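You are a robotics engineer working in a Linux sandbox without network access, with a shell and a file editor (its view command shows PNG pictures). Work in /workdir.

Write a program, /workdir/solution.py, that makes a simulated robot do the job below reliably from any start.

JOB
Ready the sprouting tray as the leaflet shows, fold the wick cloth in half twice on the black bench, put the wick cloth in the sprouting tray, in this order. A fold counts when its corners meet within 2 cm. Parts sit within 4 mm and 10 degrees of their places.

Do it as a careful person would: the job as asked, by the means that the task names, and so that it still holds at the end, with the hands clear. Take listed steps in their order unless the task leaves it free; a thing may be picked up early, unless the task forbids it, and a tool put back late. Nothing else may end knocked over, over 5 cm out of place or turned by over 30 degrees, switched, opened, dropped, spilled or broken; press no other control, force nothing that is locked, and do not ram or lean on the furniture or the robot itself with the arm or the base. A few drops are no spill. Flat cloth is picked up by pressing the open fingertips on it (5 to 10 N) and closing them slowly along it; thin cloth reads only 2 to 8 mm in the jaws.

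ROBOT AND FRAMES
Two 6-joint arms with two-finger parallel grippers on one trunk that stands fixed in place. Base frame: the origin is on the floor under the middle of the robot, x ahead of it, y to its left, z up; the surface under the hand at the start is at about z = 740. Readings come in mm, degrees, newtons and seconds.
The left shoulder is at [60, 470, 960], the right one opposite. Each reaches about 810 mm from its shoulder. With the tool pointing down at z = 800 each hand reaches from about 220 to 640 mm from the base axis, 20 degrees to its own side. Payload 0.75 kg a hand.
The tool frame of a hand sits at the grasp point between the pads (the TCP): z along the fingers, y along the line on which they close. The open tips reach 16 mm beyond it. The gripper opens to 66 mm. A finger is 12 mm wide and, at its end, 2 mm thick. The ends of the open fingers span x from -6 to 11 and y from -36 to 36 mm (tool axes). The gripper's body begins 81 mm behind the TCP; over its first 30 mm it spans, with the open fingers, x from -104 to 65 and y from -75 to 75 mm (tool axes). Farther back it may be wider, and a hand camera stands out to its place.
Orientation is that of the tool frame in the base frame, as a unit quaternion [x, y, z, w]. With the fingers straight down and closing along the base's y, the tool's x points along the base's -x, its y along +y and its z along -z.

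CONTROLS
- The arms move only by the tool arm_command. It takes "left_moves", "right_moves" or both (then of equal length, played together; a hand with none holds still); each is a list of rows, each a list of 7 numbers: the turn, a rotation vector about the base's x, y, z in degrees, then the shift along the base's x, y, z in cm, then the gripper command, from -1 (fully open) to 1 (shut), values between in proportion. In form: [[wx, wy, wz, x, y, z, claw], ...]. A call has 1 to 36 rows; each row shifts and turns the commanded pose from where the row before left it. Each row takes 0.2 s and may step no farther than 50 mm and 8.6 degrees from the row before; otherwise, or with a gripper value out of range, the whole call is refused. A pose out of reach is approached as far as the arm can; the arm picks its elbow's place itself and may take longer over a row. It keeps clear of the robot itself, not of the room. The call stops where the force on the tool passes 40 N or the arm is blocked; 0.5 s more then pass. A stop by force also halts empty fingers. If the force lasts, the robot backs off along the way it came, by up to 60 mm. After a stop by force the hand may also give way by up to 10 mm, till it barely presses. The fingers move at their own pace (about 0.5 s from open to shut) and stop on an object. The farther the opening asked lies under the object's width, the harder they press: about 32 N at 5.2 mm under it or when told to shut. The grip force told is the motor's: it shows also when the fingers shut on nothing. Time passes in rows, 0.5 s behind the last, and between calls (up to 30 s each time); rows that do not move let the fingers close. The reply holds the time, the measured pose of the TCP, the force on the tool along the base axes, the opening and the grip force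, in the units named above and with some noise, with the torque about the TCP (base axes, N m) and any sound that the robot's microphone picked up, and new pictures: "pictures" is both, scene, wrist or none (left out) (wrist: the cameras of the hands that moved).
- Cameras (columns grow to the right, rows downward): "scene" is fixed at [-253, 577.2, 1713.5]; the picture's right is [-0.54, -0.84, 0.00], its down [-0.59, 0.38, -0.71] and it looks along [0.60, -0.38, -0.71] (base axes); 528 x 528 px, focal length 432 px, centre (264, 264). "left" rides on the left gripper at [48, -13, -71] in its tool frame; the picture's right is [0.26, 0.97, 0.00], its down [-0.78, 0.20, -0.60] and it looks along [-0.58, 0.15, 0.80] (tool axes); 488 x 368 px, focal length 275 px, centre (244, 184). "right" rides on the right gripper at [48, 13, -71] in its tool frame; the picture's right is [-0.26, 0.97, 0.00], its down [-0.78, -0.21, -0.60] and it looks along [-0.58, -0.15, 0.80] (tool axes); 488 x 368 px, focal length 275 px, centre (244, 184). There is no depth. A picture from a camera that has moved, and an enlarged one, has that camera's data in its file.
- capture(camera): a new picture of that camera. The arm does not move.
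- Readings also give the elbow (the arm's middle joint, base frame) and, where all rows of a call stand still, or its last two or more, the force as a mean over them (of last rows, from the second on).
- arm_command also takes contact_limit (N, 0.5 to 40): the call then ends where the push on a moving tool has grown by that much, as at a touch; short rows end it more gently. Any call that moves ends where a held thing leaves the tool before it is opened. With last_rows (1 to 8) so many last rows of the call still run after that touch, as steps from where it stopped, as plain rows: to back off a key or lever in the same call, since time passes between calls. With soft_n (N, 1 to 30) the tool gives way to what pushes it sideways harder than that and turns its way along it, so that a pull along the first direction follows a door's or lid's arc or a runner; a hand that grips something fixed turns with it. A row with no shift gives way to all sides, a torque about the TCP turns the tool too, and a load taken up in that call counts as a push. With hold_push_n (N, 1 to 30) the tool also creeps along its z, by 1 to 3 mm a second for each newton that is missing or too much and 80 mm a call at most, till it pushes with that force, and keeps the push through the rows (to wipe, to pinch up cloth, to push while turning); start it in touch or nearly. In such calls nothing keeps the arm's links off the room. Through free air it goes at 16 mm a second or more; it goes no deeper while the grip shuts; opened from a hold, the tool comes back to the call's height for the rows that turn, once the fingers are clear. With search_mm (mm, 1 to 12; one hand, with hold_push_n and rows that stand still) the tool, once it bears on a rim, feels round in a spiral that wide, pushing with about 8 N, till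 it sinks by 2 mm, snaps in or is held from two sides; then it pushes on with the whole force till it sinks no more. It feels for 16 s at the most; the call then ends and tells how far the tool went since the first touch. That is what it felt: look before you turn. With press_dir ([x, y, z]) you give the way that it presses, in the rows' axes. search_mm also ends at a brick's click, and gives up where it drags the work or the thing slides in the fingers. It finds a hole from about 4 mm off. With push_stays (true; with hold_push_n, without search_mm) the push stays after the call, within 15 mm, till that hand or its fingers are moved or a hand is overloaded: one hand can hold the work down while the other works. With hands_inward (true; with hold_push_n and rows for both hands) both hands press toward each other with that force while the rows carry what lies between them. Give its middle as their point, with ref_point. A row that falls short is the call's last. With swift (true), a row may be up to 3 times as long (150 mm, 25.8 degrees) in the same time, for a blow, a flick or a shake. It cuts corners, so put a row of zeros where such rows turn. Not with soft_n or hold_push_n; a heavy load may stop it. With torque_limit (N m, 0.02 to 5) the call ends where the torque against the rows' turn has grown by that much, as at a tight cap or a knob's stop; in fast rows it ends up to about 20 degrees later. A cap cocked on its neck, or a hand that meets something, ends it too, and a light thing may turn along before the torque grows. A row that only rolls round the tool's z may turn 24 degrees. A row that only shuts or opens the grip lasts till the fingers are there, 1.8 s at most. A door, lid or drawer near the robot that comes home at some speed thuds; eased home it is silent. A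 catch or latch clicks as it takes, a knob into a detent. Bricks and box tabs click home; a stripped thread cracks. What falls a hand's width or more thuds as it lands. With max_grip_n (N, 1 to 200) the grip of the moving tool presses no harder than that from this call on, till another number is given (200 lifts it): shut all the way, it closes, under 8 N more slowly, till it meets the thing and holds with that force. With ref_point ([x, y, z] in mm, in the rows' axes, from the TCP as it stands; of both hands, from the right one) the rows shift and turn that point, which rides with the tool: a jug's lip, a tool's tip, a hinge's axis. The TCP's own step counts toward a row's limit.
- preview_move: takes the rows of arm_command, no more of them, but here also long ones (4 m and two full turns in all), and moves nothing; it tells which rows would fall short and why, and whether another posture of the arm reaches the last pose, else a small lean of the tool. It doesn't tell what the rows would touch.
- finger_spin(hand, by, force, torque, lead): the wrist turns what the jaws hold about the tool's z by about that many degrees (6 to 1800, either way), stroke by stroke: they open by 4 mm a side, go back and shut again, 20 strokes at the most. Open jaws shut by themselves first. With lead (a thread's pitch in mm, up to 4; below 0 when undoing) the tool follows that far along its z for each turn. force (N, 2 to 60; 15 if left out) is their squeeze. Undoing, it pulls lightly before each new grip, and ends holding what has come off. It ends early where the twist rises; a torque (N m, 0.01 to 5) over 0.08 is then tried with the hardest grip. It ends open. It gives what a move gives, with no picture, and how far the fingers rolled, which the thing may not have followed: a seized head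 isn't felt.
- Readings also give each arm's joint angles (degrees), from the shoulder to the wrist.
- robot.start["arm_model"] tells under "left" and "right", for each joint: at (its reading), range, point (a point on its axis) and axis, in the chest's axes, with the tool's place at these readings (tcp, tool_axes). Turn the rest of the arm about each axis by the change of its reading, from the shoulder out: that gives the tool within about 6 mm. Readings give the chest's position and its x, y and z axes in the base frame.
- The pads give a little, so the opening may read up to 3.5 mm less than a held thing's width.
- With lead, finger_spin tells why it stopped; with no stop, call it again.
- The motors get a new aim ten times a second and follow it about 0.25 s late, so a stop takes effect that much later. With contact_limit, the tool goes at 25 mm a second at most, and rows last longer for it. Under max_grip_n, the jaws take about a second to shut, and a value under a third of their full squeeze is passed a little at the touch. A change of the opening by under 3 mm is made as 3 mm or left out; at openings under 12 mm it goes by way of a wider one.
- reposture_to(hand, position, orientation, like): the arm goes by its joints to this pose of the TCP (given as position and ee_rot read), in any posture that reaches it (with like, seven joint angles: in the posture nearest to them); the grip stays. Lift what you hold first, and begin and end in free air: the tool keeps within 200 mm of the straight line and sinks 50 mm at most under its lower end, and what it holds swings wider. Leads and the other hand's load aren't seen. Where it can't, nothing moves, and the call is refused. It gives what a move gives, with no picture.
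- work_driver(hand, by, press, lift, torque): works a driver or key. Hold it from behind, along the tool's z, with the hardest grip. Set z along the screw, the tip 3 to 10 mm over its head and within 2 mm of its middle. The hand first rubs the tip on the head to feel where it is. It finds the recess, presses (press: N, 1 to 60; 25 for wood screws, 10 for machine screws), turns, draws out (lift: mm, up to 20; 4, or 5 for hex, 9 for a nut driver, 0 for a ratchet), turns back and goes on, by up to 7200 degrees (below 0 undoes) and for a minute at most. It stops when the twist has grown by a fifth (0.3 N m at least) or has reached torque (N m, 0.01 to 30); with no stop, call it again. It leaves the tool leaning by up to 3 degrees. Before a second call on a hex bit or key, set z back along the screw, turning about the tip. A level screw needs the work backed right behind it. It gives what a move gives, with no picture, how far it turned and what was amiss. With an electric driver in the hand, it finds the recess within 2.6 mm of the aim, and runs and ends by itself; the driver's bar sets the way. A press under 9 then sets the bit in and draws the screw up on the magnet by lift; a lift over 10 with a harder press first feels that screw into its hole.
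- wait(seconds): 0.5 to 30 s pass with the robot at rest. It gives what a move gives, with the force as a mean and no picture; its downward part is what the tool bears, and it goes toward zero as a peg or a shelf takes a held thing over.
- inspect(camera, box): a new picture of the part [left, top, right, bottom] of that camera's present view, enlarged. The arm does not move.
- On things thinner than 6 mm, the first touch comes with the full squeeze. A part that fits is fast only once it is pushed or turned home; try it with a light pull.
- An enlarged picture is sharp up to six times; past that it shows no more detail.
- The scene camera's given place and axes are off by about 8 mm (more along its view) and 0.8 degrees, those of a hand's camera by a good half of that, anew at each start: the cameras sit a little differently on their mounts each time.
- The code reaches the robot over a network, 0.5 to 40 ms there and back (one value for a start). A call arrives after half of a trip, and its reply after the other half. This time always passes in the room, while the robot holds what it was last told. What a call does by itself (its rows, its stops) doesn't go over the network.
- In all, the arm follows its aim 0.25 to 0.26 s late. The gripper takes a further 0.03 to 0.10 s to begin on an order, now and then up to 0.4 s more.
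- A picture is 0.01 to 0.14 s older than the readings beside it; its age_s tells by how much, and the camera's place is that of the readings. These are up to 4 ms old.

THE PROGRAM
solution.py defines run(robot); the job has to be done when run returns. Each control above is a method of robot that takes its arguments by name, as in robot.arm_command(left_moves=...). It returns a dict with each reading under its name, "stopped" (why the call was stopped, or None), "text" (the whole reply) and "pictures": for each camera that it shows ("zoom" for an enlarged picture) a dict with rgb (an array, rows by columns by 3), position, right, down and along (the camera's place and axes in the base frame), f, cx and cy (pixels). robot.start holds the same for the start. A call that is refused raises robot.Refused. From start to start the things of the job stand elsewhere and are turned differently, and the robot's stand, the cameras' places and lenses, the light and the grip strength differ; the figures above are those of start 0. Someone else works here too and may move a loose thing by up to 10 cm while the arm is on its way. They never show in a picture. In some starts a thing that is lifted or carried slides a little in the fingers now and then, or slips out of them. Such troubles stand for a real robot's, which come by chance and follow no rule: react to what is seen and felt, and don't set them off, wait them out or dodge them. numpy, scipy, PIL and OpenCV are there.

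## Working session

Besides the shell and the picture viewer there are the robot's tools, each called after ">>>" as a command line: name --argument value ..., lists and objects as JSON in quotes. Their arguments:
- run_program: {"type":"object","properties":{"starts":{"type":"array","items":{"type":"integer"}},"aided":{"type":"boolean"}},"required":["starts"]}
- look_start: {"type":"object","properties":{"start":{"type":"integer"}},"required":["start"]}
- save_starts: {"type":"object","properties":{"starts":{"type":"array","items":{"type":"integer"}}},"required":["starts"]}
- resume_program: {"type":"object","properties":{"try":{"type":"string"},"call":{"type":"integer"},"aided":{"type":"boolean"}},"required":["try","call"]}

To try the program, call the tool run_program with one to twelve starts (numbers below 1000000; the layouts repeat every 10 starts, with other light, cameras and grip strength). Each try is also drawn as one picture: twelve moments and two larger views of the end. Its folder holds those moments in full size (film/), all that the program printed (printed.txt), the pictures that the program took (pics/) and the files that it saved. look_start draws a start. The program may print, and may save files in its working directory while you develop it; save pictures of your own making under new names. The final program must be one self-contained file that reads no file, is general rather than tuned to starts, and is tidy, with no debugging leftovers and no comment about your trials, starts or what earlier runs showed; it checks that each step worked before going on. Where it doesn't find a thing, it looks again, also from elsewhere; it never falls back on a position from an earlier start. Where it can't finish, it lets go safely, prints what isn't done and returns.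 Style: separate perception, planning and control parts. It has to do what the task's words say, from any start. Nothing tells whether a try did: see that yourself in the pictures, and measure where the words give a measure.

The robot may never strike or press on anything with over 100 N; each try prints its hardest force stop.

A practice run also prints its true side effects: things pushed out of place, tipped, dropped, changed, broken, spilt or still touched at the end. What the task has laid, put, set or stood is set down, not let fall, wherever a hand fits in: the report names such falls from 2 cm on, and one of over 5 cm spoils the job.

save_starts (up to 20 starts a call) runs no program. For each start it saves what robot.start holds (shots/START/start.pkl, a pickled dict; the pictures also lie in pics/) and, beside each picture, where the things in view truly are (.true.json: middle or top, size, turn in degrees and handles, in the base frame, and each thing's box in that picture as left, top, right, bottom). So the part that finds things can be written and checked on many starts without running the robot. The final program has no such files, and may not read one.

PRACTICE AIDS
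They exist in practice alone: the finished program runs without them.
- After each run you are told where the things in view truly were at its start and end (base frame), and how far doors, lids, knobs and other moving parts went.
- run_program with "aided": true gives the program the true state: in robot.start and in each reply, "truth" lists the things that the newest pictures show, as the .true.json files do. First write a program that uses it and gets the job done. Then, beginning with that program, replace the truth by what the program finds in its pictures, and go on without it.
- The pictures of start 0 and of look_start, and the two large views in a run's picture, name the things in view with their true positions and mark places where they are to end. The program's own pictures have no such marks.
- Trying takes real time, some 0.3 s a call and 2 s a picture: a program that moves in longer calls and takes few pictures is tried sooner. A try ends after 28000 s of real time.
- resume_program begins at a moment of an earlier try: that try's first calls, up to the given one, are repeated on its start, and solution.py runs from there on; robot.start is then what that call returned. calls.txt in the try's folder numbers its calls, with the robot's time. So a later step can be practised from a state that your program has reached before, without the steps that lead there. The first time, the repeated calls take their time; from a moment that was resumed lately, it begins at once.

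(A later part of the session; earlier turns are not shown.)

```bash
cd /workdir && wc -l src/*.py solution.py && cat src/70_parts.py
```

```text
   109 src/00_geometry.py
   138 src/10_model.py
   328 src/20_vision.py
   205 src/30_things.py
   135 src/40_cloth.py
   230 src/50_control.py
    89 src/60_plan.py
   339 src/70_parts.py
   511 src/80_cloth.py
   115 src/90_run.py
  2151 solution.py
  4350 total
# ============================================================================
# The job: readying the tray
# ============================================================================

RACK_WEIGHT, RACK_WIDTH, RACK_GRIP_Z = 5.5, 48.0, 10.0
CLOSE_UP = (130, 0, 358, 230)       # the window of a hand's picture that shows a held part and what is under it
IN_PLACE = 12.0                     # a thing seen farther than this from where it was believed is looked at again


class Dropped(Trouble):
    """What the hand held has slipped out of it."""


def rest(hand):
    hand.move(*over(hand, rest_pose(hand)))


def search(hand, holder, calibrated=True, others=tuple):
    """Look for the tray or the rack from one place after another, and note where it is.

    others() gives the solids that may hide it.
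    """
    spots = [(560, 240), (560, 400), (560, 80), (420, 240), (420, 400), (420, 80), (660, 300), (560, 540)]
    if hand.side == "right":
        spots = [(590, 400), (560, 250), (560, 540), (420, 400), (420, 250), (500, 80), (420, 540), (680, 400)]
    spots = [np.array([x, hand.sign * y, BENCH_Z]) for x, y in spots]
    if holder.pose is not None:
        spots.insert(0, holder.pose[:3, 3])
    for spot in spots:
        hand.move(*over(hand, view_pose(hand, spot, bearing(hand, spot) * 0.6, 0.0, (-130, 0, 270))))
        sighting = sight_holder(hand.look(), holder, calibrated, others(), anywhere=True)
        if sighting:
            holder.pose = sighting.pose
            return sighting
    raise Trouble(f"the {holder.name} was not found")


def calibrate(body, pairs):
    """Each hand looks at its holder from several sides, which shows the errors of its readings."""
    views = [(0, 4, (-35, 0, 150)), (42, 22, (-10, 0, 135)), (0, 30, (-15, 0, 135)), (-42, 22, (-10, 0, 135)),
             (-20, 0, (-20, 0, 130))]
    for _ in range(3):
        sightings = {hand: [search(hand, holder, False)] for hand, holder in pairs.items()}
        for turn, tilt, offset in views:
            points = {hand: carry(holder.pose, UP * SOCKET_TOP) for hand, holder in pairs.items()}
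            body.move({hand: [view_pose(hand, point, bearing(hand, point) + turn, tilt, offset)]
                       for hand, point in points.items()})
            for hand, holder in pairs.items():
                sighting = sight_holder(hand.look(), holder, False)
                if sighting:
                    sightings[hand].append(sighting)
                    holder.pose = sighting.pose
        for hand, holder in list(pairs.items()):
            holder.pose, misfit = hand.model.calibrate(sightings[hand])
            note("calibrated", hand.side, len(sightings[hand]), hand.model.errors, misfit, holder.pose[:3, 3])
            if misfit is not None:
                del pairs[hand]
        if not pairs:
            return
    raise Trouble("the hands' views of the tray and the rack do not agree")


def align_arms(body, place, mismatches):
    """Swivel both arms' models till they agree on a place, which the left hand twice saw off by a mismatch.

    Mismatches that differ mean that the thing was moved in between. Returns the change to what each hand has seen.
    """
    if np.linalg.norm(mismatches[0] - mismatches[1]) < 10.0:
        mismatch = np.mean(mismatches, 0)
    else:
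        mismatch = min(mismatches, key=np.linalg.norm)
    hands = list(body.hands.values())
    levers = np.array([hand.sign * np.cross(UP, place - hand.model.shoulder)[:2] for hand in hands]).T
    angles = np.degrees(np.linalg.solve(levers, -mismatch[:2])) * (np.linalg.norm(mismatch) < 50.0)
    note("aligned", *mismatches, angles)
    return [hand.model.swivel(angle) for hand, angle in zip(hands, angles)]


def locate(holder, picture, others=()):
    """Note the holder's pose by a picture. Returns how far it is from where it was believed; inf if not seen."""
    sighting = sight_holder(picture, holder, others=others)
    if sighting is None:
        note("  locate", holder.name, "failed")
        return np.inf
    step = difference(sighting.pose, holder.pose)
    note("  locate", holder.name, step, sighting.matched, sighting.share)
    holder.pose = sighting.pose
    return max(np.linalg.norm(step[:3]), 2.0 * abs(step[5]))


def close_in(hand, holder, lookout):
    """Go to the pose lookout() and look, till the holder is where it was believed."""
    for _ in range(4):
        hand.move(*over(hand, lookout(), TRAVEL_Z - 60))
        moved = locate(holder, hand.look())
        if moved < IN_PLACE:
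            return
        if moved == np.inf:
            search(hand, holder)
    raise Trouble(f"the {holder.name} could not be kept in view")


def grip_rack(hand, rack, place):
    """Grip the rack by its middle, in a way that reaches the place too. Returns whether the hand has it."""
    def grip():
        spots = [(carry(pose, [4, 0, RACK_GRIP_Z]), yaw_of(pose)) for pose in (rack.pose, place)]
        tilt = easy_tilt(hand, spots, 8.0, 19.0 if rack.marks() else 28.0)
        return rack.pose @ aimed([4.0, 0.0, RACK_GRIP_Z], 0.0, tilt)

    hand.aperture = FULL_OPENING
    close_in(hand, rack, lambda: backed(grip(), 110.0))
    hand.move(shifted(grip(), UP * 60), shifted(grip(), UP * 26))
    if locate(rack, hand.look()) > IN_PLACE:
        return False
    hand.settle(shifted(grip(), UP * 24), level=3.0, height=5.0)
    hand.move(grip(), speed=SLOW)
    hand.settle(grip(), level=2.5, height=3.0)
    hand.set_opening(SHUT, 3)
    note("rack gripped", hand.opening, difference(hand.pose, grip()))
    return abs(hand.opening - RACK_WIDTH) < 4.0


def carry_rack(hand, rack, place):
    """Carry the gripped rack just clear of the bench and set it down, or as far as it stays in the fingers."""
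    held = inverse(hand.pose) @ rack.pose
    down = place @ inverse(held)
    stages = [(shifted(hand.pose, UP * 20), SLOW, RACK_WEIGHT), (shifted(down, UP * 18), STEADY, RACK_WEIGHT),
              (shifted(down, UP * 4), SLOW, RACK_WEIGHT), (down, SLOW, 0.0)]
    for pose, speed, load in stages:
        hand.load = load
        stopped = hand.move(pose, speed=speed)
        note("rack", difference(hand.pose, pose), hand.force, hand.opening)
        if stopped or hand.opening < RACK_WIDTH - 6.0:
            hand.load = 0.0
            hand.shift(UP * (down[2, 3] - hand.pose[2, 3]) * (hand.opening > RACK_WIDTH - 6.0), SLOW)
            break
    pose = hand.pose @ held
    rack.pose = level_frame([*pose[:2, 3], BENCH_Z], yaw_of(pose))


def move_rack(hand, rack, place):
    """Bring the rack to a new pose. Returns where it was taken from."""
    origin = None
    for _ in range(5):
        if grip_rack(hand, rack, place):
            origin = rack.pose if origin is None else origin
            carry_rack(hand, rack, place)
        if hand.aperture == SHUT:
            hand.set_opening(FULL_OPENING, 3)
        hand.move(within_reach(hand, shifted(hand.pose, UP * 60)), within_reach(hand, backed(hand.pose, 130.0)))
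        if locate(rack, hand.look()) == np.inf:
            search(hand, rack)
        miss = difference(rack.pose, place)
        if origin is not None and np.linalg.norm(miss[:3]) < 20.0 and abs(miss[5]) < 8.0:
            return origin
    raise Trouble("the socket block could not be moved")


class HeldPart:
    """A part in the fingers, which have centred it, with its pose in the tool frame."""

    def __init__(self, hand, kind, pose):
        self.hand, self.kind = hand, kind
        in_hand = inverse(hand.pose) @ pose
        self.in_hand = shifted(in_hand, carry(in_hand, UP * kind.grip_height) * [0, -1, 0])

    @property
    def pose(self):
        return self.hand.pose @ self.in_hand

    def solids(self):
        return [solid.placed(self.pose) for solid in self.kind.solids]

    def tool_for(self, pose):
        return pose @ inverse(self.in_hand)

    def check(self):
        if self.hand.opening < self.kind.width - 8.0:
            raise Dropped(f"the {self.kind.name} slipped out of the fingers")

    def move(self, *poses, speed=FAST):
        self.hand.move(*(within_reach(self.hand, self.tool_for(pose)) for pose in poses), speed=speed)
        self.check()

    def measure(self, picture):
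        """Note how it lies in the fingers now."""
        sighting = sight_held(picture, self.kind, self.pose)
        note("  held", sighting and (difference(sighting.pose, self.pose), sighting.matched, round(sighting.share, 2)))
        if sighting:
            self.in_hand = inverse(picture.tool) @ sighting.pose


def part_grip(hand, kind, seats, turn):
    """The tool's pose in the part's frame, with which the hand reaches it in each of the seats."""
    spots = [(carry(seat, UP * (kind.grip_height + 15)), yaw_of(seat) + turn) for seat in seats]
    return aimed(UP * kind.grip_height, turn, easy_tilt(hand, spots, 24.0 if turn else 16.0, 32.0, PAD), PAD)


def release_part(hand, kind):
    hand.set_opening(kind.width + 9.0, 2)
    hand.move(backed(hand.pose, kind.height - kind.grip_height + 22.0), backed(hand.pose, 80), speed=STEADY)


def take_part(hand, holder, socket, destination, turn):
    """Draw a part out of a socket, in a grip that will reach the destination."""
    kind = socket.kind

    def goal():
        seat = holder.pose @ socket.seat
        return seat @ part_grip(hand, kind, (seat, destination), turn)

    def lookout():
        return shifted(backed(goal(), 90.0), holder.pose[:3, 0] * -0.4 * max(socket.at[0], 0.0))

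    for _ in range(4):
        hand.aperture = kind.width + 18.0
        close_in(hand, holder, lookout)
        hand.move(backed(goal(), kind.height - kind.grip_height + 20.0))
        moved = locate(holder, hand.look(CLOSE_UP))
        if (locate(holder, hand.look()) if moved == np.inf else moved) > IN_PLACE:
            hand.move(backed(hand.pose, 50.0))
            continue
        hand.move(goal(), speed=SLOW)
        hand.settle(goal(), PAD)
        note(kind.name, "at", difference(hand.pose, goal()))
        if np.linalg.norm(carry(hand.pose, PAD) - carry(goal(), PAD)) < 6.0:
            hand.set_opening(SHUT, 3)
            note(kind.name, "gripped", hand.opening, difference(hand.pose, goal()))
            if -4.5 < hand.opening - kind.width < 1.5:
                part = HeldPart(hand, kind, holder.pose @ socket.seat)
                socket.filled = False
                part.move(shifted(part.pose, UP * 32), speed=SLOW)
                part.measure(hand.look(CLOSE_UP))
                return part
        release_part(hand, kind)
    raise Trouble(f"the {kind.name} could not be gripped")


def bring_over(part, holder, socket):
    """Carry a held part to well over a socket, till that is seen where it was believed."""
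    for _ in range(4):
        lookout = shifted(holder.pose @ socket.seat, UP * 90 - heading(yaw_of(holder.pose)) * 8)
        part.move(shifted(part.pose, UP * max(lookout[2, 3] - part.pose[2, 3], 0.0)), lookout)
        picture = part.hand.look()
        part.measure(picture)
        moved = locate(holder, picture, part.solids())
        if moved < IN_PLACE:
            return
        if moved == np.inf:
            search(part.hand, holder, others=part.solids)
            part.check()
    raise Trouble(f"the {holder.name} could not be kept in view")


def insert_part(part, holder, socket):
    """Bring a held part over a socket and push it home. Returns whether it went in."""
    hand = part.hand

    def above(height):
        return shifted(holder.pose @ socket.seat, UP * height)

    def height():
        return part.pose[2, 3] - above(0)[2, 3]

    bring_over(part, holder, socket)
    for attempt in range(6):
        part.move(above(28), speed=STEADY)
        picture = hand.look(CLOSE_UP)
        part.measure(picture)
        moved = locate(holder, picture, part.solids())
        if moved > IN_PLACE and (moved < np.inf or attempt % 2 == 0):
            bring_over(part, holder, socket)
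            continue
        hand.settle(part.tool_for(above(24)), part.in_hand[:3, 3], 0.8, 2.5)
        note("hover", difference(part.pose, above(24)))
        for aim, reached in ((11, 15.5), (5, 15.5), (-2, 2.5), (-10, 2.5)):
            if height() > reached and (aim > 0 or height() < 15.5):
                hand.shift(above(aim)[:3, 3] - part.pose[:3, 3], SLOW, pressing=True)
                note("  down", difference(part.pose, above(0)), hand.force)
                part.check()
        if height() < 3.5:
            hand.shift(np.zeros(3))
            return True
        hand.shift(UP * (28 - height()), SLOW)
    return False


def seat_error(hand, holder, socket):
    """How far a part is from sitting right in a socket, as a share of what may pass; inf if it is not seen there."""
    picture = hand.look(CLOSE_UP)
    socket.filled = True
    locate(holder, picture)
    socket.filled = False
    seat = holder.pose @ socket.seat
    sighting = sight_seated(picture, socket.kind, seat, holder.placed_solids())
    note("seated", sighting and (difference(sighting.pose, seat), sighting.matched, round(sighting.share, 2)))
    socket.filled = sighting is not None
    return np.abs(difference(sighting.pose, seat) / [3.0, 3.0, 3.2, 7.0, 7.0, 7.0]).max() if sighting else np.inf


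def find_standing_part(hand, places):
    """Look into sockets from several sides. Returns the holder and socket in which a part is, and its seat error."""
    for turn in (0.0, 35.0):
        for holder, socket in places:
            def lookout():
                point = carry(holder.pose @ socket.seat, UP * socket.kind.mark_height)
                return view_pose(hand, point, yaw_of(holder.pose) + turn, 20.0, (0, 0, 110))

            hand.aperture = FULL_OPENING
            close_in(hand, holder, lookout)
            error = seat_error(hand, holder, socket)
            if error < np.inf:
                return holder, socket, error
    raise Trouble(f"the {places[0][1].kind.name} is neither in the tray nor in the socket block")


def fit_part(hand, rack, slot, tray, socket, turn):
    """Move a part from its slot in the rack to its socket in the tray, and see that it sits there."""
    holder, place = rack, slot
    for _ in range(4):
        error = np.inf
        try:
            part = take_part(hand, holder, place, tray.pose @ socket.seat, turn)
            inserted = insert_part(part, tray, socket)
            if not inserted and not insert_part(part, rack, slot):
                break
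            release_part(hand, slot.kind)
            holder, place = (tray, socket) if inserted else (rack, slot)
            error = seat_error(hand, holder, place)
        except Dropped:
            note("dropped", hand.pose[:3, 3])
            release_part(hand, slot.kind)
        if error == np.inf:
            holder, place, error = find_standing_part(hand, [(tray, socket), (rack, slot)])
        if place is socket and error < 1.0:
            return
    raise Trouble(f"the {slot.kind.name} could not be seated in the tray")
```

```bash
cd /workdir && cat src/80_cloth.py && cat src/90_run.py
```

```text
# ============================================================================
# The job: folding the cloth and laying it in the tray
# ============================================================================

PINCH_OPENING = 46.0
PINCH_PUSH = 8.0
FOLD_PUSH = 13.0        # on four layers, which then do not slide on each other
SLIDE_PUSH = 8.0
CREASE_PULL = 10.0      # how much farther apart the hands are sent than they pinched, to keep the crease taut
CREASE_SAG = 5.0        # by which that pull lifts the left hand and lowers the right one
HOLDS_CLOTH = 0.5       # the least opening of jaws with cloth in them
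OVERHANG = 22.0         # of the cloth over the bench's edge, where the fingers can take it by its faces
FLAP_LEAN = 40.0


def check_cloth_held(hands):
    if any(hand.opening < HOLDS_CLOTH for hand in hands):
        raise Dropped("the wick cloth slipped out of the fingers")


def move_cloth(body, routes, taut=True):
    """Move the hands that hold the cloth, and make sure that they got there with it."""
    stopped = body.move(routes, STEADY, pressing=taut)
    note("moved", *(difference(hand.pose, poses[-1]) for hand, poses in routes.items()))
    check_cloth_held(routes)
    if stopped:
        raise Trouble(f"a hand with the wick cloth was stopped ({stopped})")


def find_bench_edge(hand):
    """The x of the bench's edge next to the robot."""
    for x, y in ((310, 200), (260, 300), (380, 240)):
        hand.move(*over(hand, aimed([x, hand.sign * y, 900.0], -90.0 * hand.sign, 0.0)))
        edge = sight_bench_edge(hand.look(), [x - 25.0, hand.sign * (y - 20.0)], 45.0, 60.0)
        if edge is not None:
            return edge
    raise Trouble("the bench's edge was not found")


def find_open_cloth(body, cloth):
    """Each hand looks at the cloth from over its own side of it. Returns the cloth and the hands' pictures."""
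    hands = list(body.hands.values())
    elsewhere = [[-90, 0, 0], [90, 90, 0], [0, -180, 0]]
    for hand in hands:
        hand.aperture = PINCH_OPENING
    for _ in range(6):
        lookouts = {hand: cloth.pose @ aimed([0.0, hand.sign * (OPEN[1] / 2 + 25), 190.0], -90.0 * hand.sign, 0.0)
                    for hand in hands}
        body.move({hand: over(hand, within_reach(hand, pose)) for hand, pose in lookouts.items()})
        pictures = {hand: hand.look() for hand in hands}
        found, share = sight_cloth(list(pictures.values()), cloth, 130.0, 45.0)
        note("cloth", found.middle, yaw_of(found.pose), share)
        if share > 0.75:
            near = np.abs(difference(found.pose, cloth.pose) / [25, 25, 25, 10, 10, 10]).max() < 1.0
            cloth = Cloth(level_frame(found.middle, (yaw_of(found.pose) + 45.0) % 90.0 - 45.0), OPEN)
            if near:
                return cloth, pictures
        elif elsewhere:
            cloth = Cloth(shifted(cloth.pose, elsewhere.pop(0)), OPEN)
        else:
            break
    raise Trouble("the wick cloth was not found lying flat")


def corner_place(picture, corner, span):
    """Where a corner is by this picture, else where it is believed to be."""
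    place = sight_corner(picture, corner, span)
    note("  corner", corner[:3, 3], place)
    return corner[:3, 3] if place is None else place


def side_grip(hand, cloth, picture):
    """The pose in which a hand pinches the middle of the edge on its own side."""
    cloth, _ = sight_cloth([picture], cloth, 20.0, 4.0)
    near, far = (corner_place(picture, cloth.corner(along, hand.sign), 18.0) for along in (-1, 1))
    inward = heading(azimuth_of(far - near) - 90.0 * hand.sign)
    hem = sight_hem(picture, (near + far) / 2, inward, 14.0)
    note("  hem", hem)
    return eased(hand, aimed(hem + 10.0 * inward + UP, azimuth_of(inward), 0.0), -inward, 20.0)


def hover(body, cloth, grips):
    """Bring the hands over their grips. Returns their pictures from there, or None if the cloth has been moved."""
    body.move({hand: [shifted(pose, UP * 40)] for hand, pose in grips.items()})
    pictures = [hand.look() for hand in grips]
    note("in place", outline_share(pictures, cloth))
    return pictures if outline_share(pictures, cloth) > 0.5 else None


def pinch_up(body, grips, push):
    """Pinch the flat cloth with each hand in its pose. Returns whether they all have it."""
    body.move({hand: [shifted(pose, UP * 12)] for hand, pose in grips.items()}, SLOW)
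    for hand, pose in grips.items():
        hand.settle(shifted(pose, UP * 10), level=1.5, height=4.0)
    body.move({hand: [pose] for hand, pose in grips.items()}, SLOW)
    note("down", *(difference(hand.pose, pose)[:3] for hand, pose in grips.items()))
    body.pinch(list(grips), push)
    note("pinched", *((difference(hand.pose, pose)[:3], hand.opening) for hand, pose in grips.items()))
    if any(hand.opening < HOLDS_CLOTH for hand in grips):
        let_go(body, list(grips))
        return False
    return True


def let_go(body, hands, rise=70.0):
    body.set_openings({hand: 24.0 for hand in hands})
    body.move({hand: [within_reach(hand, shifted(hand.pose, UP * rise))] for hand in hands}, 2 * SLOW)


def find_folded_cloth(body, cloth):
    """The right hand looks for the folded cloth from over where it should be, then from elsewhere."""
    left, right = body.hands.values()
    for hand in (left, right):
        hand.aperture, hand.model.rise = FULL_OPENING, 0.0
    height = 90.0 + 0.55 * cloth.size[0]
    for span, azimuth, back, up in ((45, 10, 70, height), (130, 45, 130, 290), (130, 90, 150, 260), (130, 0, 60, 290)):
        lookout = within_reach(right, aimed(cloth.middle - back * heading(azimuth) + up * UP, azimuth, 0.0))
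        body.move({left: over(left, rest_pose(left)), right: over(right, lookout, 860.0)})
        picture = right.look()
        found, share = sight_cloth([picture], cloth, span, 12.0 + span / 4)
        note("folded", found.middle, yaw_of(found.pose), share)
        if share > 0.65:
            return by_far_end(picture, found) if cloth.size == HALVED else found
    raise Trouble("the wick cloth was not found lying neatly folded")


def crease_pose(hand, crease, length, roll):
    """The hand at its end of the crease, whose frame lies at the right end, with the fingers rolled toward the hems."""
    end = aimed([0.0, length * (hand.sign > 0), 0.0], -90.0 * hand.sign, 0.0)
    return eased(hand, crease @ leaned(end, [0.0, -roll, 0.0]), [0, hand.sign, 0], 20.0)


def press_on_cloth(hand, pose):
    """Set the open fingertips on the cloth from above, and lean on it till the hand's load is taken away."""
    hand.move(pose, speed=SLOW)
    hand.load = -SLIDE_PUSH
    hand.body.follow({hand: [hand.pose] * 2}, pressing=True)
    note("pressed", difference(hand.pose, pose), hand.force)


def swing_halved(body, pivot, length):
    """The right hand keeps its pinch while the left one presses on the other end and draws it to the bench's edge.

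    They draw apart a little on the way, so that the crease ends up straight.
    """
    left, right = body.hands.values()
    touch = aimed([58.0, length - 55.0, 3.0], -90.0, 0.0)
    stages = np.linspace(0, 1, 7)
    creases = [level_frame(pivot + [22 * (done ** 2 - 1), 9 * (1 - done), 0], 20 + 66 * done) for done in stages]
    left.set_opening(24.0)
    left.move(backed(left.pose, 30.0), shifted(creases[0] @ touch, UP * 35), speed=FAST, opening=PINCH_OPENING)
    press_on_cloth(left, creases[0] @ touch)
    routes = {left: [], right: []}
    for crease, done in zip(creases[1:], stages[1:]):
        apart = crease[:3, 1] * done
        routes[left].append(within_reach(left, shifted(crease @ touch, 5.0 * apart)))
        lifted = shifted(crease, UP * (21.5 - 9 * done) - 7.0 * apart)
        routes[right].append(crease_pose(right, lifted, length, 40 - 24 * done))
    body.move(routes, STEADY, pressing=True)
    note("swung", right.tip, left.tip, carry(creases[-1] @ touch, FINGERTIP), left.force)
    note("film", (500, -20, 770))
    left.load = 0.0
    right.set_opening(24.0)
    body.move({left: [backed(left.pose, 50.0)], right: [backed(right.pose, 50.0)]}, 2 * SLOW)


def lay_doubled(body, corner):
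    """Lift the cloth that the hands pinch, so that its halves hang together, and lay it down doubled.

    The fingers roll as it is laid, or the lower half would come out short. It is then swung round on the bench till
    the crease is on the right and two of its corners are at the given place. Returns where it should lie.
    """
    left, right = hands = list(body.hands.values())
    length, yaw = np.linalg.norm(left.tip - right.tip) + CREASE_PULL, azimuth_of(left.tip - right.tip) - 90.0
    pivot = np.array([corner[0] + length - 2.0, corner[1] - 145.0, CLOTH_Z])

    def holding(hand, offset, turn, roll):
        return crease_pose(hand, level_frame(pivot + offset - UP * CREASE_SAG * hand.sign, turn), length, roll)

    lifting = [(right.tip - pivot + UP * 60, yaw, 0), ([50, 40, 160], 10, 30), ([123, 50, 155], 20, 62)]
    laying = [([106, 53, 128], 20, 62), ([62, 38, 85], 20, 62), ([18, 22, 45], 20, 55), ([-22, 9, 22], 20, 40)]
    for path in (lifting, laying):
        move_cloth(body, {hand: [holding(hand, *stage) for stage in path] for hand in hands})
        note("film", (500, -20, 770))
    swing_halved(body, pivot, length)
    return Cloth(level_frame(pivot + [4.0 - length / 2, 74.0, 0.0], -6.0), HALVED)


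def fold_first(body, cloth, corner):
    """Fold the open cloth along the line between the middles of two edges. If it slips, it is laid back first."""
    for _ in range(4):
        cloth, pictures = find_open_cloth(body, cloth)
        grips = {hand: side_grip(hand, cloth, picture) for hand, picture in pictures.items()}
        if hover(body, cloth, grips) and pinch_up(body, grips, PINCH_PUSH):
            with suppress(Dropped):
                return lay_doubled(body, corner)
            body.move({hand: [shifted(pose, UP * 10)] for hand, pose in grips.items()}, STEADY, pressing=True)
            let_go(body, list(grips))
    raise Trouble("the wick cloth could not be pinched up and laid doubled")


def slide_cloth(hand, corner, goal, bench_edge):
    """Press the open fingertips on the folded cloth, and slide its near left corner from one frame to another."""
    inside = max(OVERHANG, bench_edge - corner[0, 3]) + 30.0
    touch = level_frame([0, 0, 0], 45.0) @ aimed([inside, -68.0, 3.0], 0.0, 0.0)
    start, end = (eased(hand, pose @ touch, (pose @ touch)[:3, 0], 25.0) for pose in (corner, goal))
    hand.aperture = PINCH_OPENING
    hand.move(*over(hand, shifted(start, UP * 35), 820.0))
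    press_on_cloth(hand, start)
    end = shifted(end, goal[:3, :3] @ corner[:3, :3].T @ (hand.tip - carry(start, FINGERTIP)) * [1, 1, 0])
    hand.move(end, speed=12.0, pressing=True)
    note("slid", difference(hand.pose, end), hand.force)
    lag = (carry(end, FINGERTIP) - hand.tip) * [1, 1, 0]
    if abs(lag[0]) > 2.0:
        hand.move(shifted(end, lag), speed=SLOW, pressing=True)
        note("slid", difference(hand.pose, end), hand.force)
    hand.body.follow({hand: [hand.pose] * 2}, pressing=True)
    hand.load = 0.0
    hand.shift(UP * 30, SLOW)


def flap_pose(hand, point, spin, lean=FLAP_LEAN, tilt=0.0):
    """The hand reaches in from its side of the cloth, rolled about its own axis by the spin."""
    return eased(hand, leaned(aimed(point, hand.sign * spin, tilt), [-hand.sign * lean, 0, 0]), [-1, 0, 0], 5.0)


def feel_bench(body, poses):
    """Each leaning hand touches the bench under its pose with its lower fingertip, which shows how high it truly is."""
    def clearance(hand, pose):
        tips = [FINGERTIP + [0.0, sign * (hand.aperture / 2 + 1.5), 0.0] for sign in (1, -1)]
        return carry(pose, tips)[:, 2].min() - BENCH_Z

    body.move({hand: [shifted(pose, -UP * (clearance(hand, pose) + 5.0))] for hand, pose in poses.items()}, SLOW,
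              pressing=True)
    for hand in poses:
        hand.load = -5.0
    note("  touch", *((clearance(hand, hand.pose), hand.force[2]) for hand in poses))
    body.follow({hand: [hand.pose] * 2 for hand in poses}, pressing=True)
    note("  touch", *((clearance(hand, hand.pose), hand.force[2]) for hand in poses))
    for hand in poses:
        hand.load = 0.0
        hand.model.rise -= clearance(hand, hand.pose)


def measure_overhang(body, cloth, bench_edge):
    """Each hand looks at its near corner from close by. Returns where each corner is and how far it overhangs."""
    corners = {hand: cloth.corner(-1, hand.sign) for hand in body.hands.values()}
    routes = {}
    for hand, corner in corners.items():
        hand.aperture = 52.0
        beside = [bench_edge + 24.0, corner[1, 3] + hand.sign * 20.0, BENCH_Z + 38.0]
        routes[hand] = over(hand, flap_pose(hand, beside, 0.0), 850.0)
        routes[hand][1] = shifted(routes[hand][1], [0, hand.sign * 110.0, 0])
    body.move(routes)
    feel_bench(body, {hand: route[-1] for hand, route in routes.items()})
    body.move({hand: [shifted(hand.pose, UP * 15), flap_pose(hand, corner[:3, 3] + [16.0, hand.sign * 30.0, 48.0], 0.0)]
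               for hand, corner in corners.items()}, STEADY)
    places, overhangs = {}, {}
    for hand, corner in corners.items():
        picture = hand.look()
        place = sight_corner(picture, corner, 24.0)
        if place is not None:
            edge = sight_bench_edge(picture, [bench_edge - 4.0, place[1] + hand.sign * 25.0], 22.0, 36.0) or bench_edge
            side = sight_hem(picture, np.array([edge + 18.0, place[1], CLOTH_Z]), heading(-90.0 * hand.sign), 16.0)
            places[hand], overhangs[hand] = np.r_[place[0], side[1:]], edge - place[0]
            note("  overhang", hand.side, place, edge, side, overhangs[hand])
    return places, overhangs


def edge_grip(hand, place, overhang):
    """The pose from which a hand closes on an overhanging corner.

    The lower finger goes as deep as the corner droops, and as near to the bench's edge as its taper lets it.
    The left hand's corner is one of loose layers; the right hand's is on a crease.
    """
    bite, depths = (26.0, (11.0, 13.0, 19.5, 22.5)) if hand.sign > 0 else (22.0, (10.5, 14.5, 18.5, 21.5))
    depth = np.interp(overhang, (18.5, 22.0, 25.5, 28.0), depths)
    point = [place[0] + overhang - 1.17 * depth + 6.0, place[1] - hand.sign * bite, BENCH_Z + 19.0 - depth]
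    for lean, tilt in ((42.0, 3.0), (42.0, 0.0), (42.0, -3.0), (42.0, -6.0), (36.0, -8.0)):
        pose = flap_pose(hand, point, 0.0, lean, tilt)
        if hand.can_follow(shifted(pose, [-11.0, hand.sign * 30.0, -3.0])):
            break
    note("  lean", lean, tilt)
    return pose


def leave_overhang(body):
    """Open the fingers at the bench's edge, and take them out sideways."""
    hands = body.hands.values()
    body.set_openings({hand: 40.0 for hand in hands})
    body.move({hand: [shifted(hand.pose, [-14.0, hand.sign * 34.0, up]) for up in (0.0, 60.0)] for hand in hands},
              1.5 * SLOW)


def take_overhang(body, places, overhangs):
    """Each hand takes its overhanging corner by the faces. Returns whether they all have it."""
< truncated lines 297-311 >
...)
    note("in", *(difference(hand.pose, pose)[:3] for hand, pose in grips.items()), look=grips)
    body.set_openings({hand: SHUT for hand in grips})
    note("closed", *((hand.tip, hand.opening) for hand, pose in grips.items()), look=grips)
    if all(hand.opening > 2 * HOLDS_CLOTH for hand in grips):
        return True
    leave_overhang(body)
    return False


def evened_corner(cloth, left, right):
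    """Where the near left corner has to go for both corners to overhang alike, given their overhangs now.

    A cloth that is drawn sideways by one end turns about a point near its other end.
    """
    turn = np.clip(1.1 * azimuth_of([HALVED[1], right - left + 3.0]), -7.0, 5.0)
    left += np.radians(turn) * HALVED[1] / 2
    corner = turned(cloth.corner(-1, 1), UP * turn, carry(cloth.pose, [100.0, 0.0, 0.0]))
    return shifted(corner, [left - OVERHANG, 0, 0])


def take_at_edge(body, cloth, bench_edge, side):
    """Slide the halved cloth till its near end overhangs the bench's edge, and take it there by its corners.

    side is the y to which its left side is brought if it has to go far. Returns the cloth and the corners' places.
    """
    left, right = body.hands.values()
    leeway = 12.0
    for _ in range(7):
        cloth = find_folded_cloth(body, cloth)
        corner, goal = cloth.corner(-1, 1), level_frame([bench_edge - OVERHANG + 5.0, side, CLOTH_Z], -51.0)
        note("by length", bench_edge - corner[0, 3])
        short, aside, askew = difference(corner, goal)[[0, 1, 5]]
        if -leeway < short < 20.0 and abs(aside) < 45.0 and abs(askew) < 11.0:
            places, overhangs = measure_overhang(body, cloth, bench_edge)
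            if len(places) == 2:
                if 16.0 < overhangs[left] < 30.0 and 10.0 < overhangs[right] < 30.0:
                    if take_overhang(body, places, overhangs):
                        return cloth, places
                    continue
                leeway, goal = 22.0, evened_corner(cloth, overhangs[left], overhangs[right])
            rest(left)
        slide_cloth(right, corner, goal, bench_edge)
        cloth = Cloth(goal @ inverse(cloth.corner(-1, 1)) @ cloth.pose, cloth.size)
    raise Trouble("the wick cloth could not be taken at the bench's edge")


def turn_flap(body, cloth, corners):
    """Carry the held end of the halved cloth over onto its other end and let it go. Returns that end's corners.

    The hands keep close together, so that they do not pull the flap out of each other's grip.
    If it slips on the way up, it is laid back, and None is returned.
    """
    left, right = hands = list(body.hands.values())
    along, across = cloth.pose[:3, :2].T
    starts = {hand: hand.tip for hand in hands}
    far = {hand: np.r_[corners[hand][0] + HALVED[0] - 4.0, cloth.corner(1, hand.sign)[1:3, 3]] for hand in hands}
    beyond, aside = {left: -1.0, right: 0.0}, {left: -15.0, right: 12.0}

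    def swung(hand, angle):
        forward = (far[hand] + corners[hand] - 2 * starts[hand]) @ along + beyond[hand]
        travel = forward * along + (far[hand] - corners[hand]) @ across * across
        travel[2] = BENCH_Z + 23.0 - starts[hand][2]
        slack = min(angle / 30.0, 1.0) * aside[hand] * across + np.interp(angle, (2, 20, 120), (0, 12, 0)) * along
        point = starts[hand] + slack + travel * (1 - np.cos(np.radians(angle))) / 2
        spin = np.interp(angle, (0, 90, 130, 160, 180), (0, 85, 138, 150, 153))
        lean = np.interp(angle, (0, 60, 95, 130, 180), (FLAP_LEAN, 62, 62, FLAP_LEAN, 46))
        return flap_pose(hand, point + UP * 110 * np.sin(np.radians(angle)), spin, lean)

    rising = {hand: [swung(hand, angle) for angle in (2, *range(15, 130, 15), 130)] for hand in hands}
    try:
        move_cloth(body, rising)
    except Dropped:
        reached = int(np.argmin([span(left.pose, pose) for pose in rising[left]]))
        body.move({hand: poses[reached::-1] for hand, poses in rising.items()}, STEADY, pressing=True)
        leave_overhang(body)
        return None
    for hand in hands:
        picture = hand.look()
        picture.hidden[:] = 0       # the corner lies close beside the shut fingers
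        far[hand] = corner_place(picture, level_frame(far[hand], yaw_of(cloth.corner(1, hand.sign))), 32.0)
    try:
        move_cloth(body, {hand: [swung(hand, angle) for angle in (145, 162, 171, 180)] for hand in hands})
    except Dropped:
        body.move({hand: [swung(hand, 180)] for hand in hands}, STEADY, pressing=True)
    note("landed", *((hand.tip, carry(swung(hand, 180), FINGERTIP)) for hand in hands), look=hands)
    body.set_openings({hand: 14.0 for hand in hands})
    note("opened", *(hand.tip for hand in hands), look=hands)
    body.move({hand: [shifted(backed(hand.pose, 32.0), [0, hand.sign * 6.0, 0])] for hand in hands}, SLOW, opening=40.0)
    note("backed", *(hand.tip for hand in hands), look=hands)
    body.move({hand: [shifted(hand.pose, [-15, 0, 70]), shifted(hand.pose, [-70, hand.sign * 90, 120])]
               for hand in hands})
    return far


def fold_second(body, cloth, bench_edge, side):
    """Take the halved cloth's near end at the bench's edge and turn it over. Returns the quartered cloth."""
    for _ in range(3):
        cloth, corners = take_at_edge(body, cloth, bench_edge, side)
        far = turn_flap(body, cloth, corners)
        if far:
            middle = np.mean(list(far.values()), 0) - cloth.pose[:3, 0] * QUARTERED[0] / 2
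            return Cloth(level_frame(middle, yaw_of(cloth.pose)), QUARTERED)
    raise Trouble("the wick cloth kept slipping out of the fingers")


def basin_of(tray):
    return tray.pose @ level_frame([-131.5, 0.0, 4.0], 0.0)


def fold_grip(hand, cloth, fold):
    """The pose in which a hand pinches the quartered cloth's fold: one fingertip beside it, the other on the layers."""
    azimuth = yaw_of(cloth.pose) - 90.0
    toward = heading(azimuth + 180.0 * (abs(wrap(azimuth - bearing(hand, fold))) < 90.0))
    return eased(hand, aimed(fold + 2.0 * UP, azimuth, 0.0), toward, 20.0)


def pinch_fold(hand, cloth, bite):
    """Pinch the quartered cloth at the middle of its fold, that deep. Returns whether the hand has it."""
    along = cloth.pose[:3, 0]
    fold = carry(cloth.pose, [-QUARTERED[0] / 2, -12.0, 0.0])
    hand.aperture = PINCH_OPENING
    pictures = hover(hand.body, cloth, {hand: fold_grip(hand, cloth, fold)})
    if pictures is None:
        return False
    fold = sight_hem(pictures[0], fold, along, 16.0) + (bite - PINCH_OPENING / 2) * along
    note("  fold", fold)
    return pinch_up(hand.body, {hand: fold_grip(hand, cloth, fold)}, FOLD_PUSH)


def draw_into_basin(hand, basin, tray_moved):
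    """Draw the cloth by its fold over the left rim into the basin, but not into a tray that has been moved."""
    start, gate = carry(inverse(basin), hand.tip), np.array([6.0, 165.0])

    def drawing(x, y, height):
        return eased(hand, basin @ aimed([x, y, height], 0.0, 0.0), [-1, -0.5, 0])

    hand.body.follow({hand: [hand.pose] * 2})       # with the push off them, the fingers close fully
    hand.shift(UP * 8.0, SLOW)
    if start[1] > 230.0:
        move_cloth(hand.body, {hand: [drawing(*(0.55 * start[:2] + 0.45 * gate), 24), drawing(*gate, 58)]}, taut=False)
        note("gate", hand.tip, look=[hand])
    if tray_moved():
        hand.shift([0.0, 30.0, CLOTH_Z + 6.0 - hand.tip[2]])
        return
    stages = ((130, 60), (80, 58), (20, 32), (-25, 12))
    route = [drawing(gate[0], y, height) for y, height in stages if y < start[1] - 10]
    move_cloth(hand.body, {hand: [shifted(hand.pose, UP * 5), *route, drawing(gate[0], -60.0, 7.0)]}, taut=False)


def put_in_tray(body, cloth, tray, watch):
    """Pinch the quartered cloth by its fold, lay it in the tray's basin and see that it lies there."""
    hand = body.hands["right"]
    for attempt in range(6):
        cloth = find_folded_cloth(body, cloth)
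        if watch.tray_moved():
            watch.find_tray(hand)
            continue
        miss = carry(inverse(basin_of(tray)), cloth.middle)[:2]
        note("laid", miss, yaw_of(cloth.pose) - yaw_of(basin_of(tray)))
        if np.abs(miss).max() < 40.0:
            return
        if pinch_fold(hand, cloth, 30.0 + attempt):
            note("held", hand.tip, look=[hand])
            with suppress(Dropped):
                draw_into_basin(hand, basin_of(tray), watch.tray_moved)
            trailing = unit(hand.pose[:3, 1] * [1, 1, 0])
            cloth = Cloth(level_frame(np.r_[hand.tip[:2], CLOTH_Z] + 55.0 * trailing, azimuth_of(trailing)), QUARTERED)
            hand.set_opening(40.0, 3)
            hand.shift(UP * 70.0, 2 * SLOW)
    raise Trouble("the wick cloth does not lie within the tray")


class Watch:
    """Keeps the fixed camera on the tray while the hands are busy elsewhere."""

    def __init__(self, body, tray):
        self.body, self.tray = body, tray
        self.seen = np.uint8(0)
        self.alarm = False
        self.reset()

    def reset(self):
        self.tray_moved()
        self.alarm = False

    def tray_moved(self):
        """Whether the tray's green has shown up, since the last reset, where it had not been."""
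        picture = Picture(self.body.call("capture", camera="scene")["pictures"]["scene"])
        green = colour_mask(picture, "green").astype(np.uint8)
        note("new green", covered_area(picture, green > self.seen, basin_of(self.tray)[:3, 3], 210.0))
        self.alarm |= covered_area(picture, green > self.seen, basin_of(self.tray)[:3, 3], 210.0) > 2000.0
        self.seen = self.seen | cv2.dilate(green, np.ones((5, 5)))
        return self.alarm

    def find_tray(self, hand):
        search(hand, self.tray)
        rest(hand)
        self.reset()


# ============================================================================
# The job: its steps in their order
# ============================================================================

HANDOVER = level_frame([388.0, -30.0, BENCH_Z], 0.0)      # where both hands reach the rack


def note(*words, look=()): pass
class Job:
    def __init__(self, robot):
        self.body = Body(robot)
        self.left, self.right = self.body.hands["left"], self.body.hands["right"]
        self.tray, self.rack = empty_tray(), full_rack()
        self.cloth = Cloth(level_frame([480.0, -50.0, CLOTH_Z], 0.0), OPEN)
        self.rack_home = self.mismatch = self.bench_edge = self.watch = None

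    def steps(self):
        return [("find the tray and its parts", self.survey),
                ("bring the socket block within reach", self.fetch_rack),
                ("seat the right drip feeder", lambda: self.fit(3, 4, 0.0)),
                ("seat the left drip feeder", lambda: self.fit(4, 0, 0.0)),
                ("seat the dial thermometer", lambda: self.fit(0, 1, 42.0)),
                ("seat the moisture meter", lambda: self.fit(1, 3, -42.0)),
                ("seat the name stake", lambda: self.fit(2, 2, 0.0)),
                ("make room for folding", self.park_rack),
                ("fold the wick cloth once", self.fold_once),
                ("fold the wick cloth again", self.fold_again),
                ("put the wick cloth in the tray", self.put_away),
                ("put the socket block back", self.return_rack)]

    def survey(self):
        start = self.body.robot.start
        for hand in self.body.hands.values():
            tool = stated_tool(start, hand.side)
            hand.model.mount = find_camera_mount(start["pictures"][hand.side], tool, hand.opening)
        calibrate(self.body, {self.left: self.rack, self.right: self.tray})

    def fetch_rack(self):
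        origin = move_rack(self.left, self.rack, HANDOVER)
        self.rack_home = origin if self.rack_home is None else self.rack_home
        rest(self.left)
        by_left = self.rack.pose[:3, 3]
        self.mismatch = by_left - search(self.right, self.rack).pose[:3, 3]

    def fit(self, slot, socket, turn):
        task = (self.right, self.rack, self.rack.sockets[slot], self.tray, self.tray.sockets[socket], turn)
        try:
            fit_part(*task)
        except OutOfReach:
            rest(self.right)
            self.fetch_rack()
            fit_part(*task)

    def fold_side(self):
        """The y of the halved cloth's left side that leaves the right hand room beside the tray's parts."""
        feeder = (self.tray.pose @ self.tray.sockets[0].seat)[1, 3]
        return float(np.clip(feeder + 190.0 + HALVED[1], 45.0, 90.0))

    def clear_rack_away(self):
        """The left hand takes the rack from the cloth. Returns by how much the hands differed on where it stood."""
        rest(self.right)
        by_right, parking = self.rack.pose[:3, 3], level_frame([520.0, self.fold_side() + 255.0, BENCH_Z], 0.0)
        return move_rack(self.left, self.rack, parking)[:3, 3] - by_right

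    def park_rack(self):
        try:
            mismatch = self.clear_rack_away()
        except OutOfReach:
            rest(self.left)
            move_rack(self.right, self.rack, shifted(HANDOVER, -self.mismatch * [1, 1, 0]))
            mismatch = self.clear_rack_away()
        left_change, right_change = align_arms(self.body, HANDOVER[:3, 3], (self.mismatch, mismatch))
        self.rack.pose, self.rack_home = left_change @ self.rack.pose, left_change @ self.rack_home
        self.tray.pose = right_change @ self.tray.pose
        self.watch = Watch(self.body, self.tray)

    def fold_once(self):
        self.bench_edge = find_bench_edge(self.left)
        note("bench edge", self.bench_edge)
        self.cloth = fold_first(self.body, self.cloth, (self.bench_edge - OVERHANG, self.fold_side()))

    def fold_again(self):
        self.cloth = fold_second(self.body, self.cloth, self.bench_edge, self.fold_side())

    def put_away(self):
        put_in_tray(self.body, self.cloth, self.tray, self.watch)

    def return_rack(self):
        rest(self.right)
        move_rack(self.left, self.rack, self.rack_home)

    def clear_hands(self):
        """Set down what is still held, and take the hands away."""
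        hands = list(self.body.hands.values())
        for hand in hands:
            hand.load = 0.0
            if hand.aperture == SHUT and hand.opening >= HOLDS_CLOTH:
                hand.shift(UP * min(BENCH_Z + 12.0 - hand.tip[2], 0.0), SLOW, contact_limit=12.0)
        holding = {hand: min(hand.opening + 16.0, FULL_OPENING) for hand in hands if hand.aperture == SHUT}
        if holding:
            self.body.set_openings(holding, 2)
        self.body.move({hand: [raised(hand, hand.pose, TRAVEL_Z)] for hand in hands})


def run(robot):
    job = Job(robot)
    steps = job.steps()
    try:
        while steps:
            steps[0][1]()
            steps.pop(0)
    except (Trouble, robot.Refused) as trouble:
        print(f"Stopped: {trouble}.\nNot done: {'; '.join(name for name, _ in steps)}.")
    finally:
        job.clear_hands()
```

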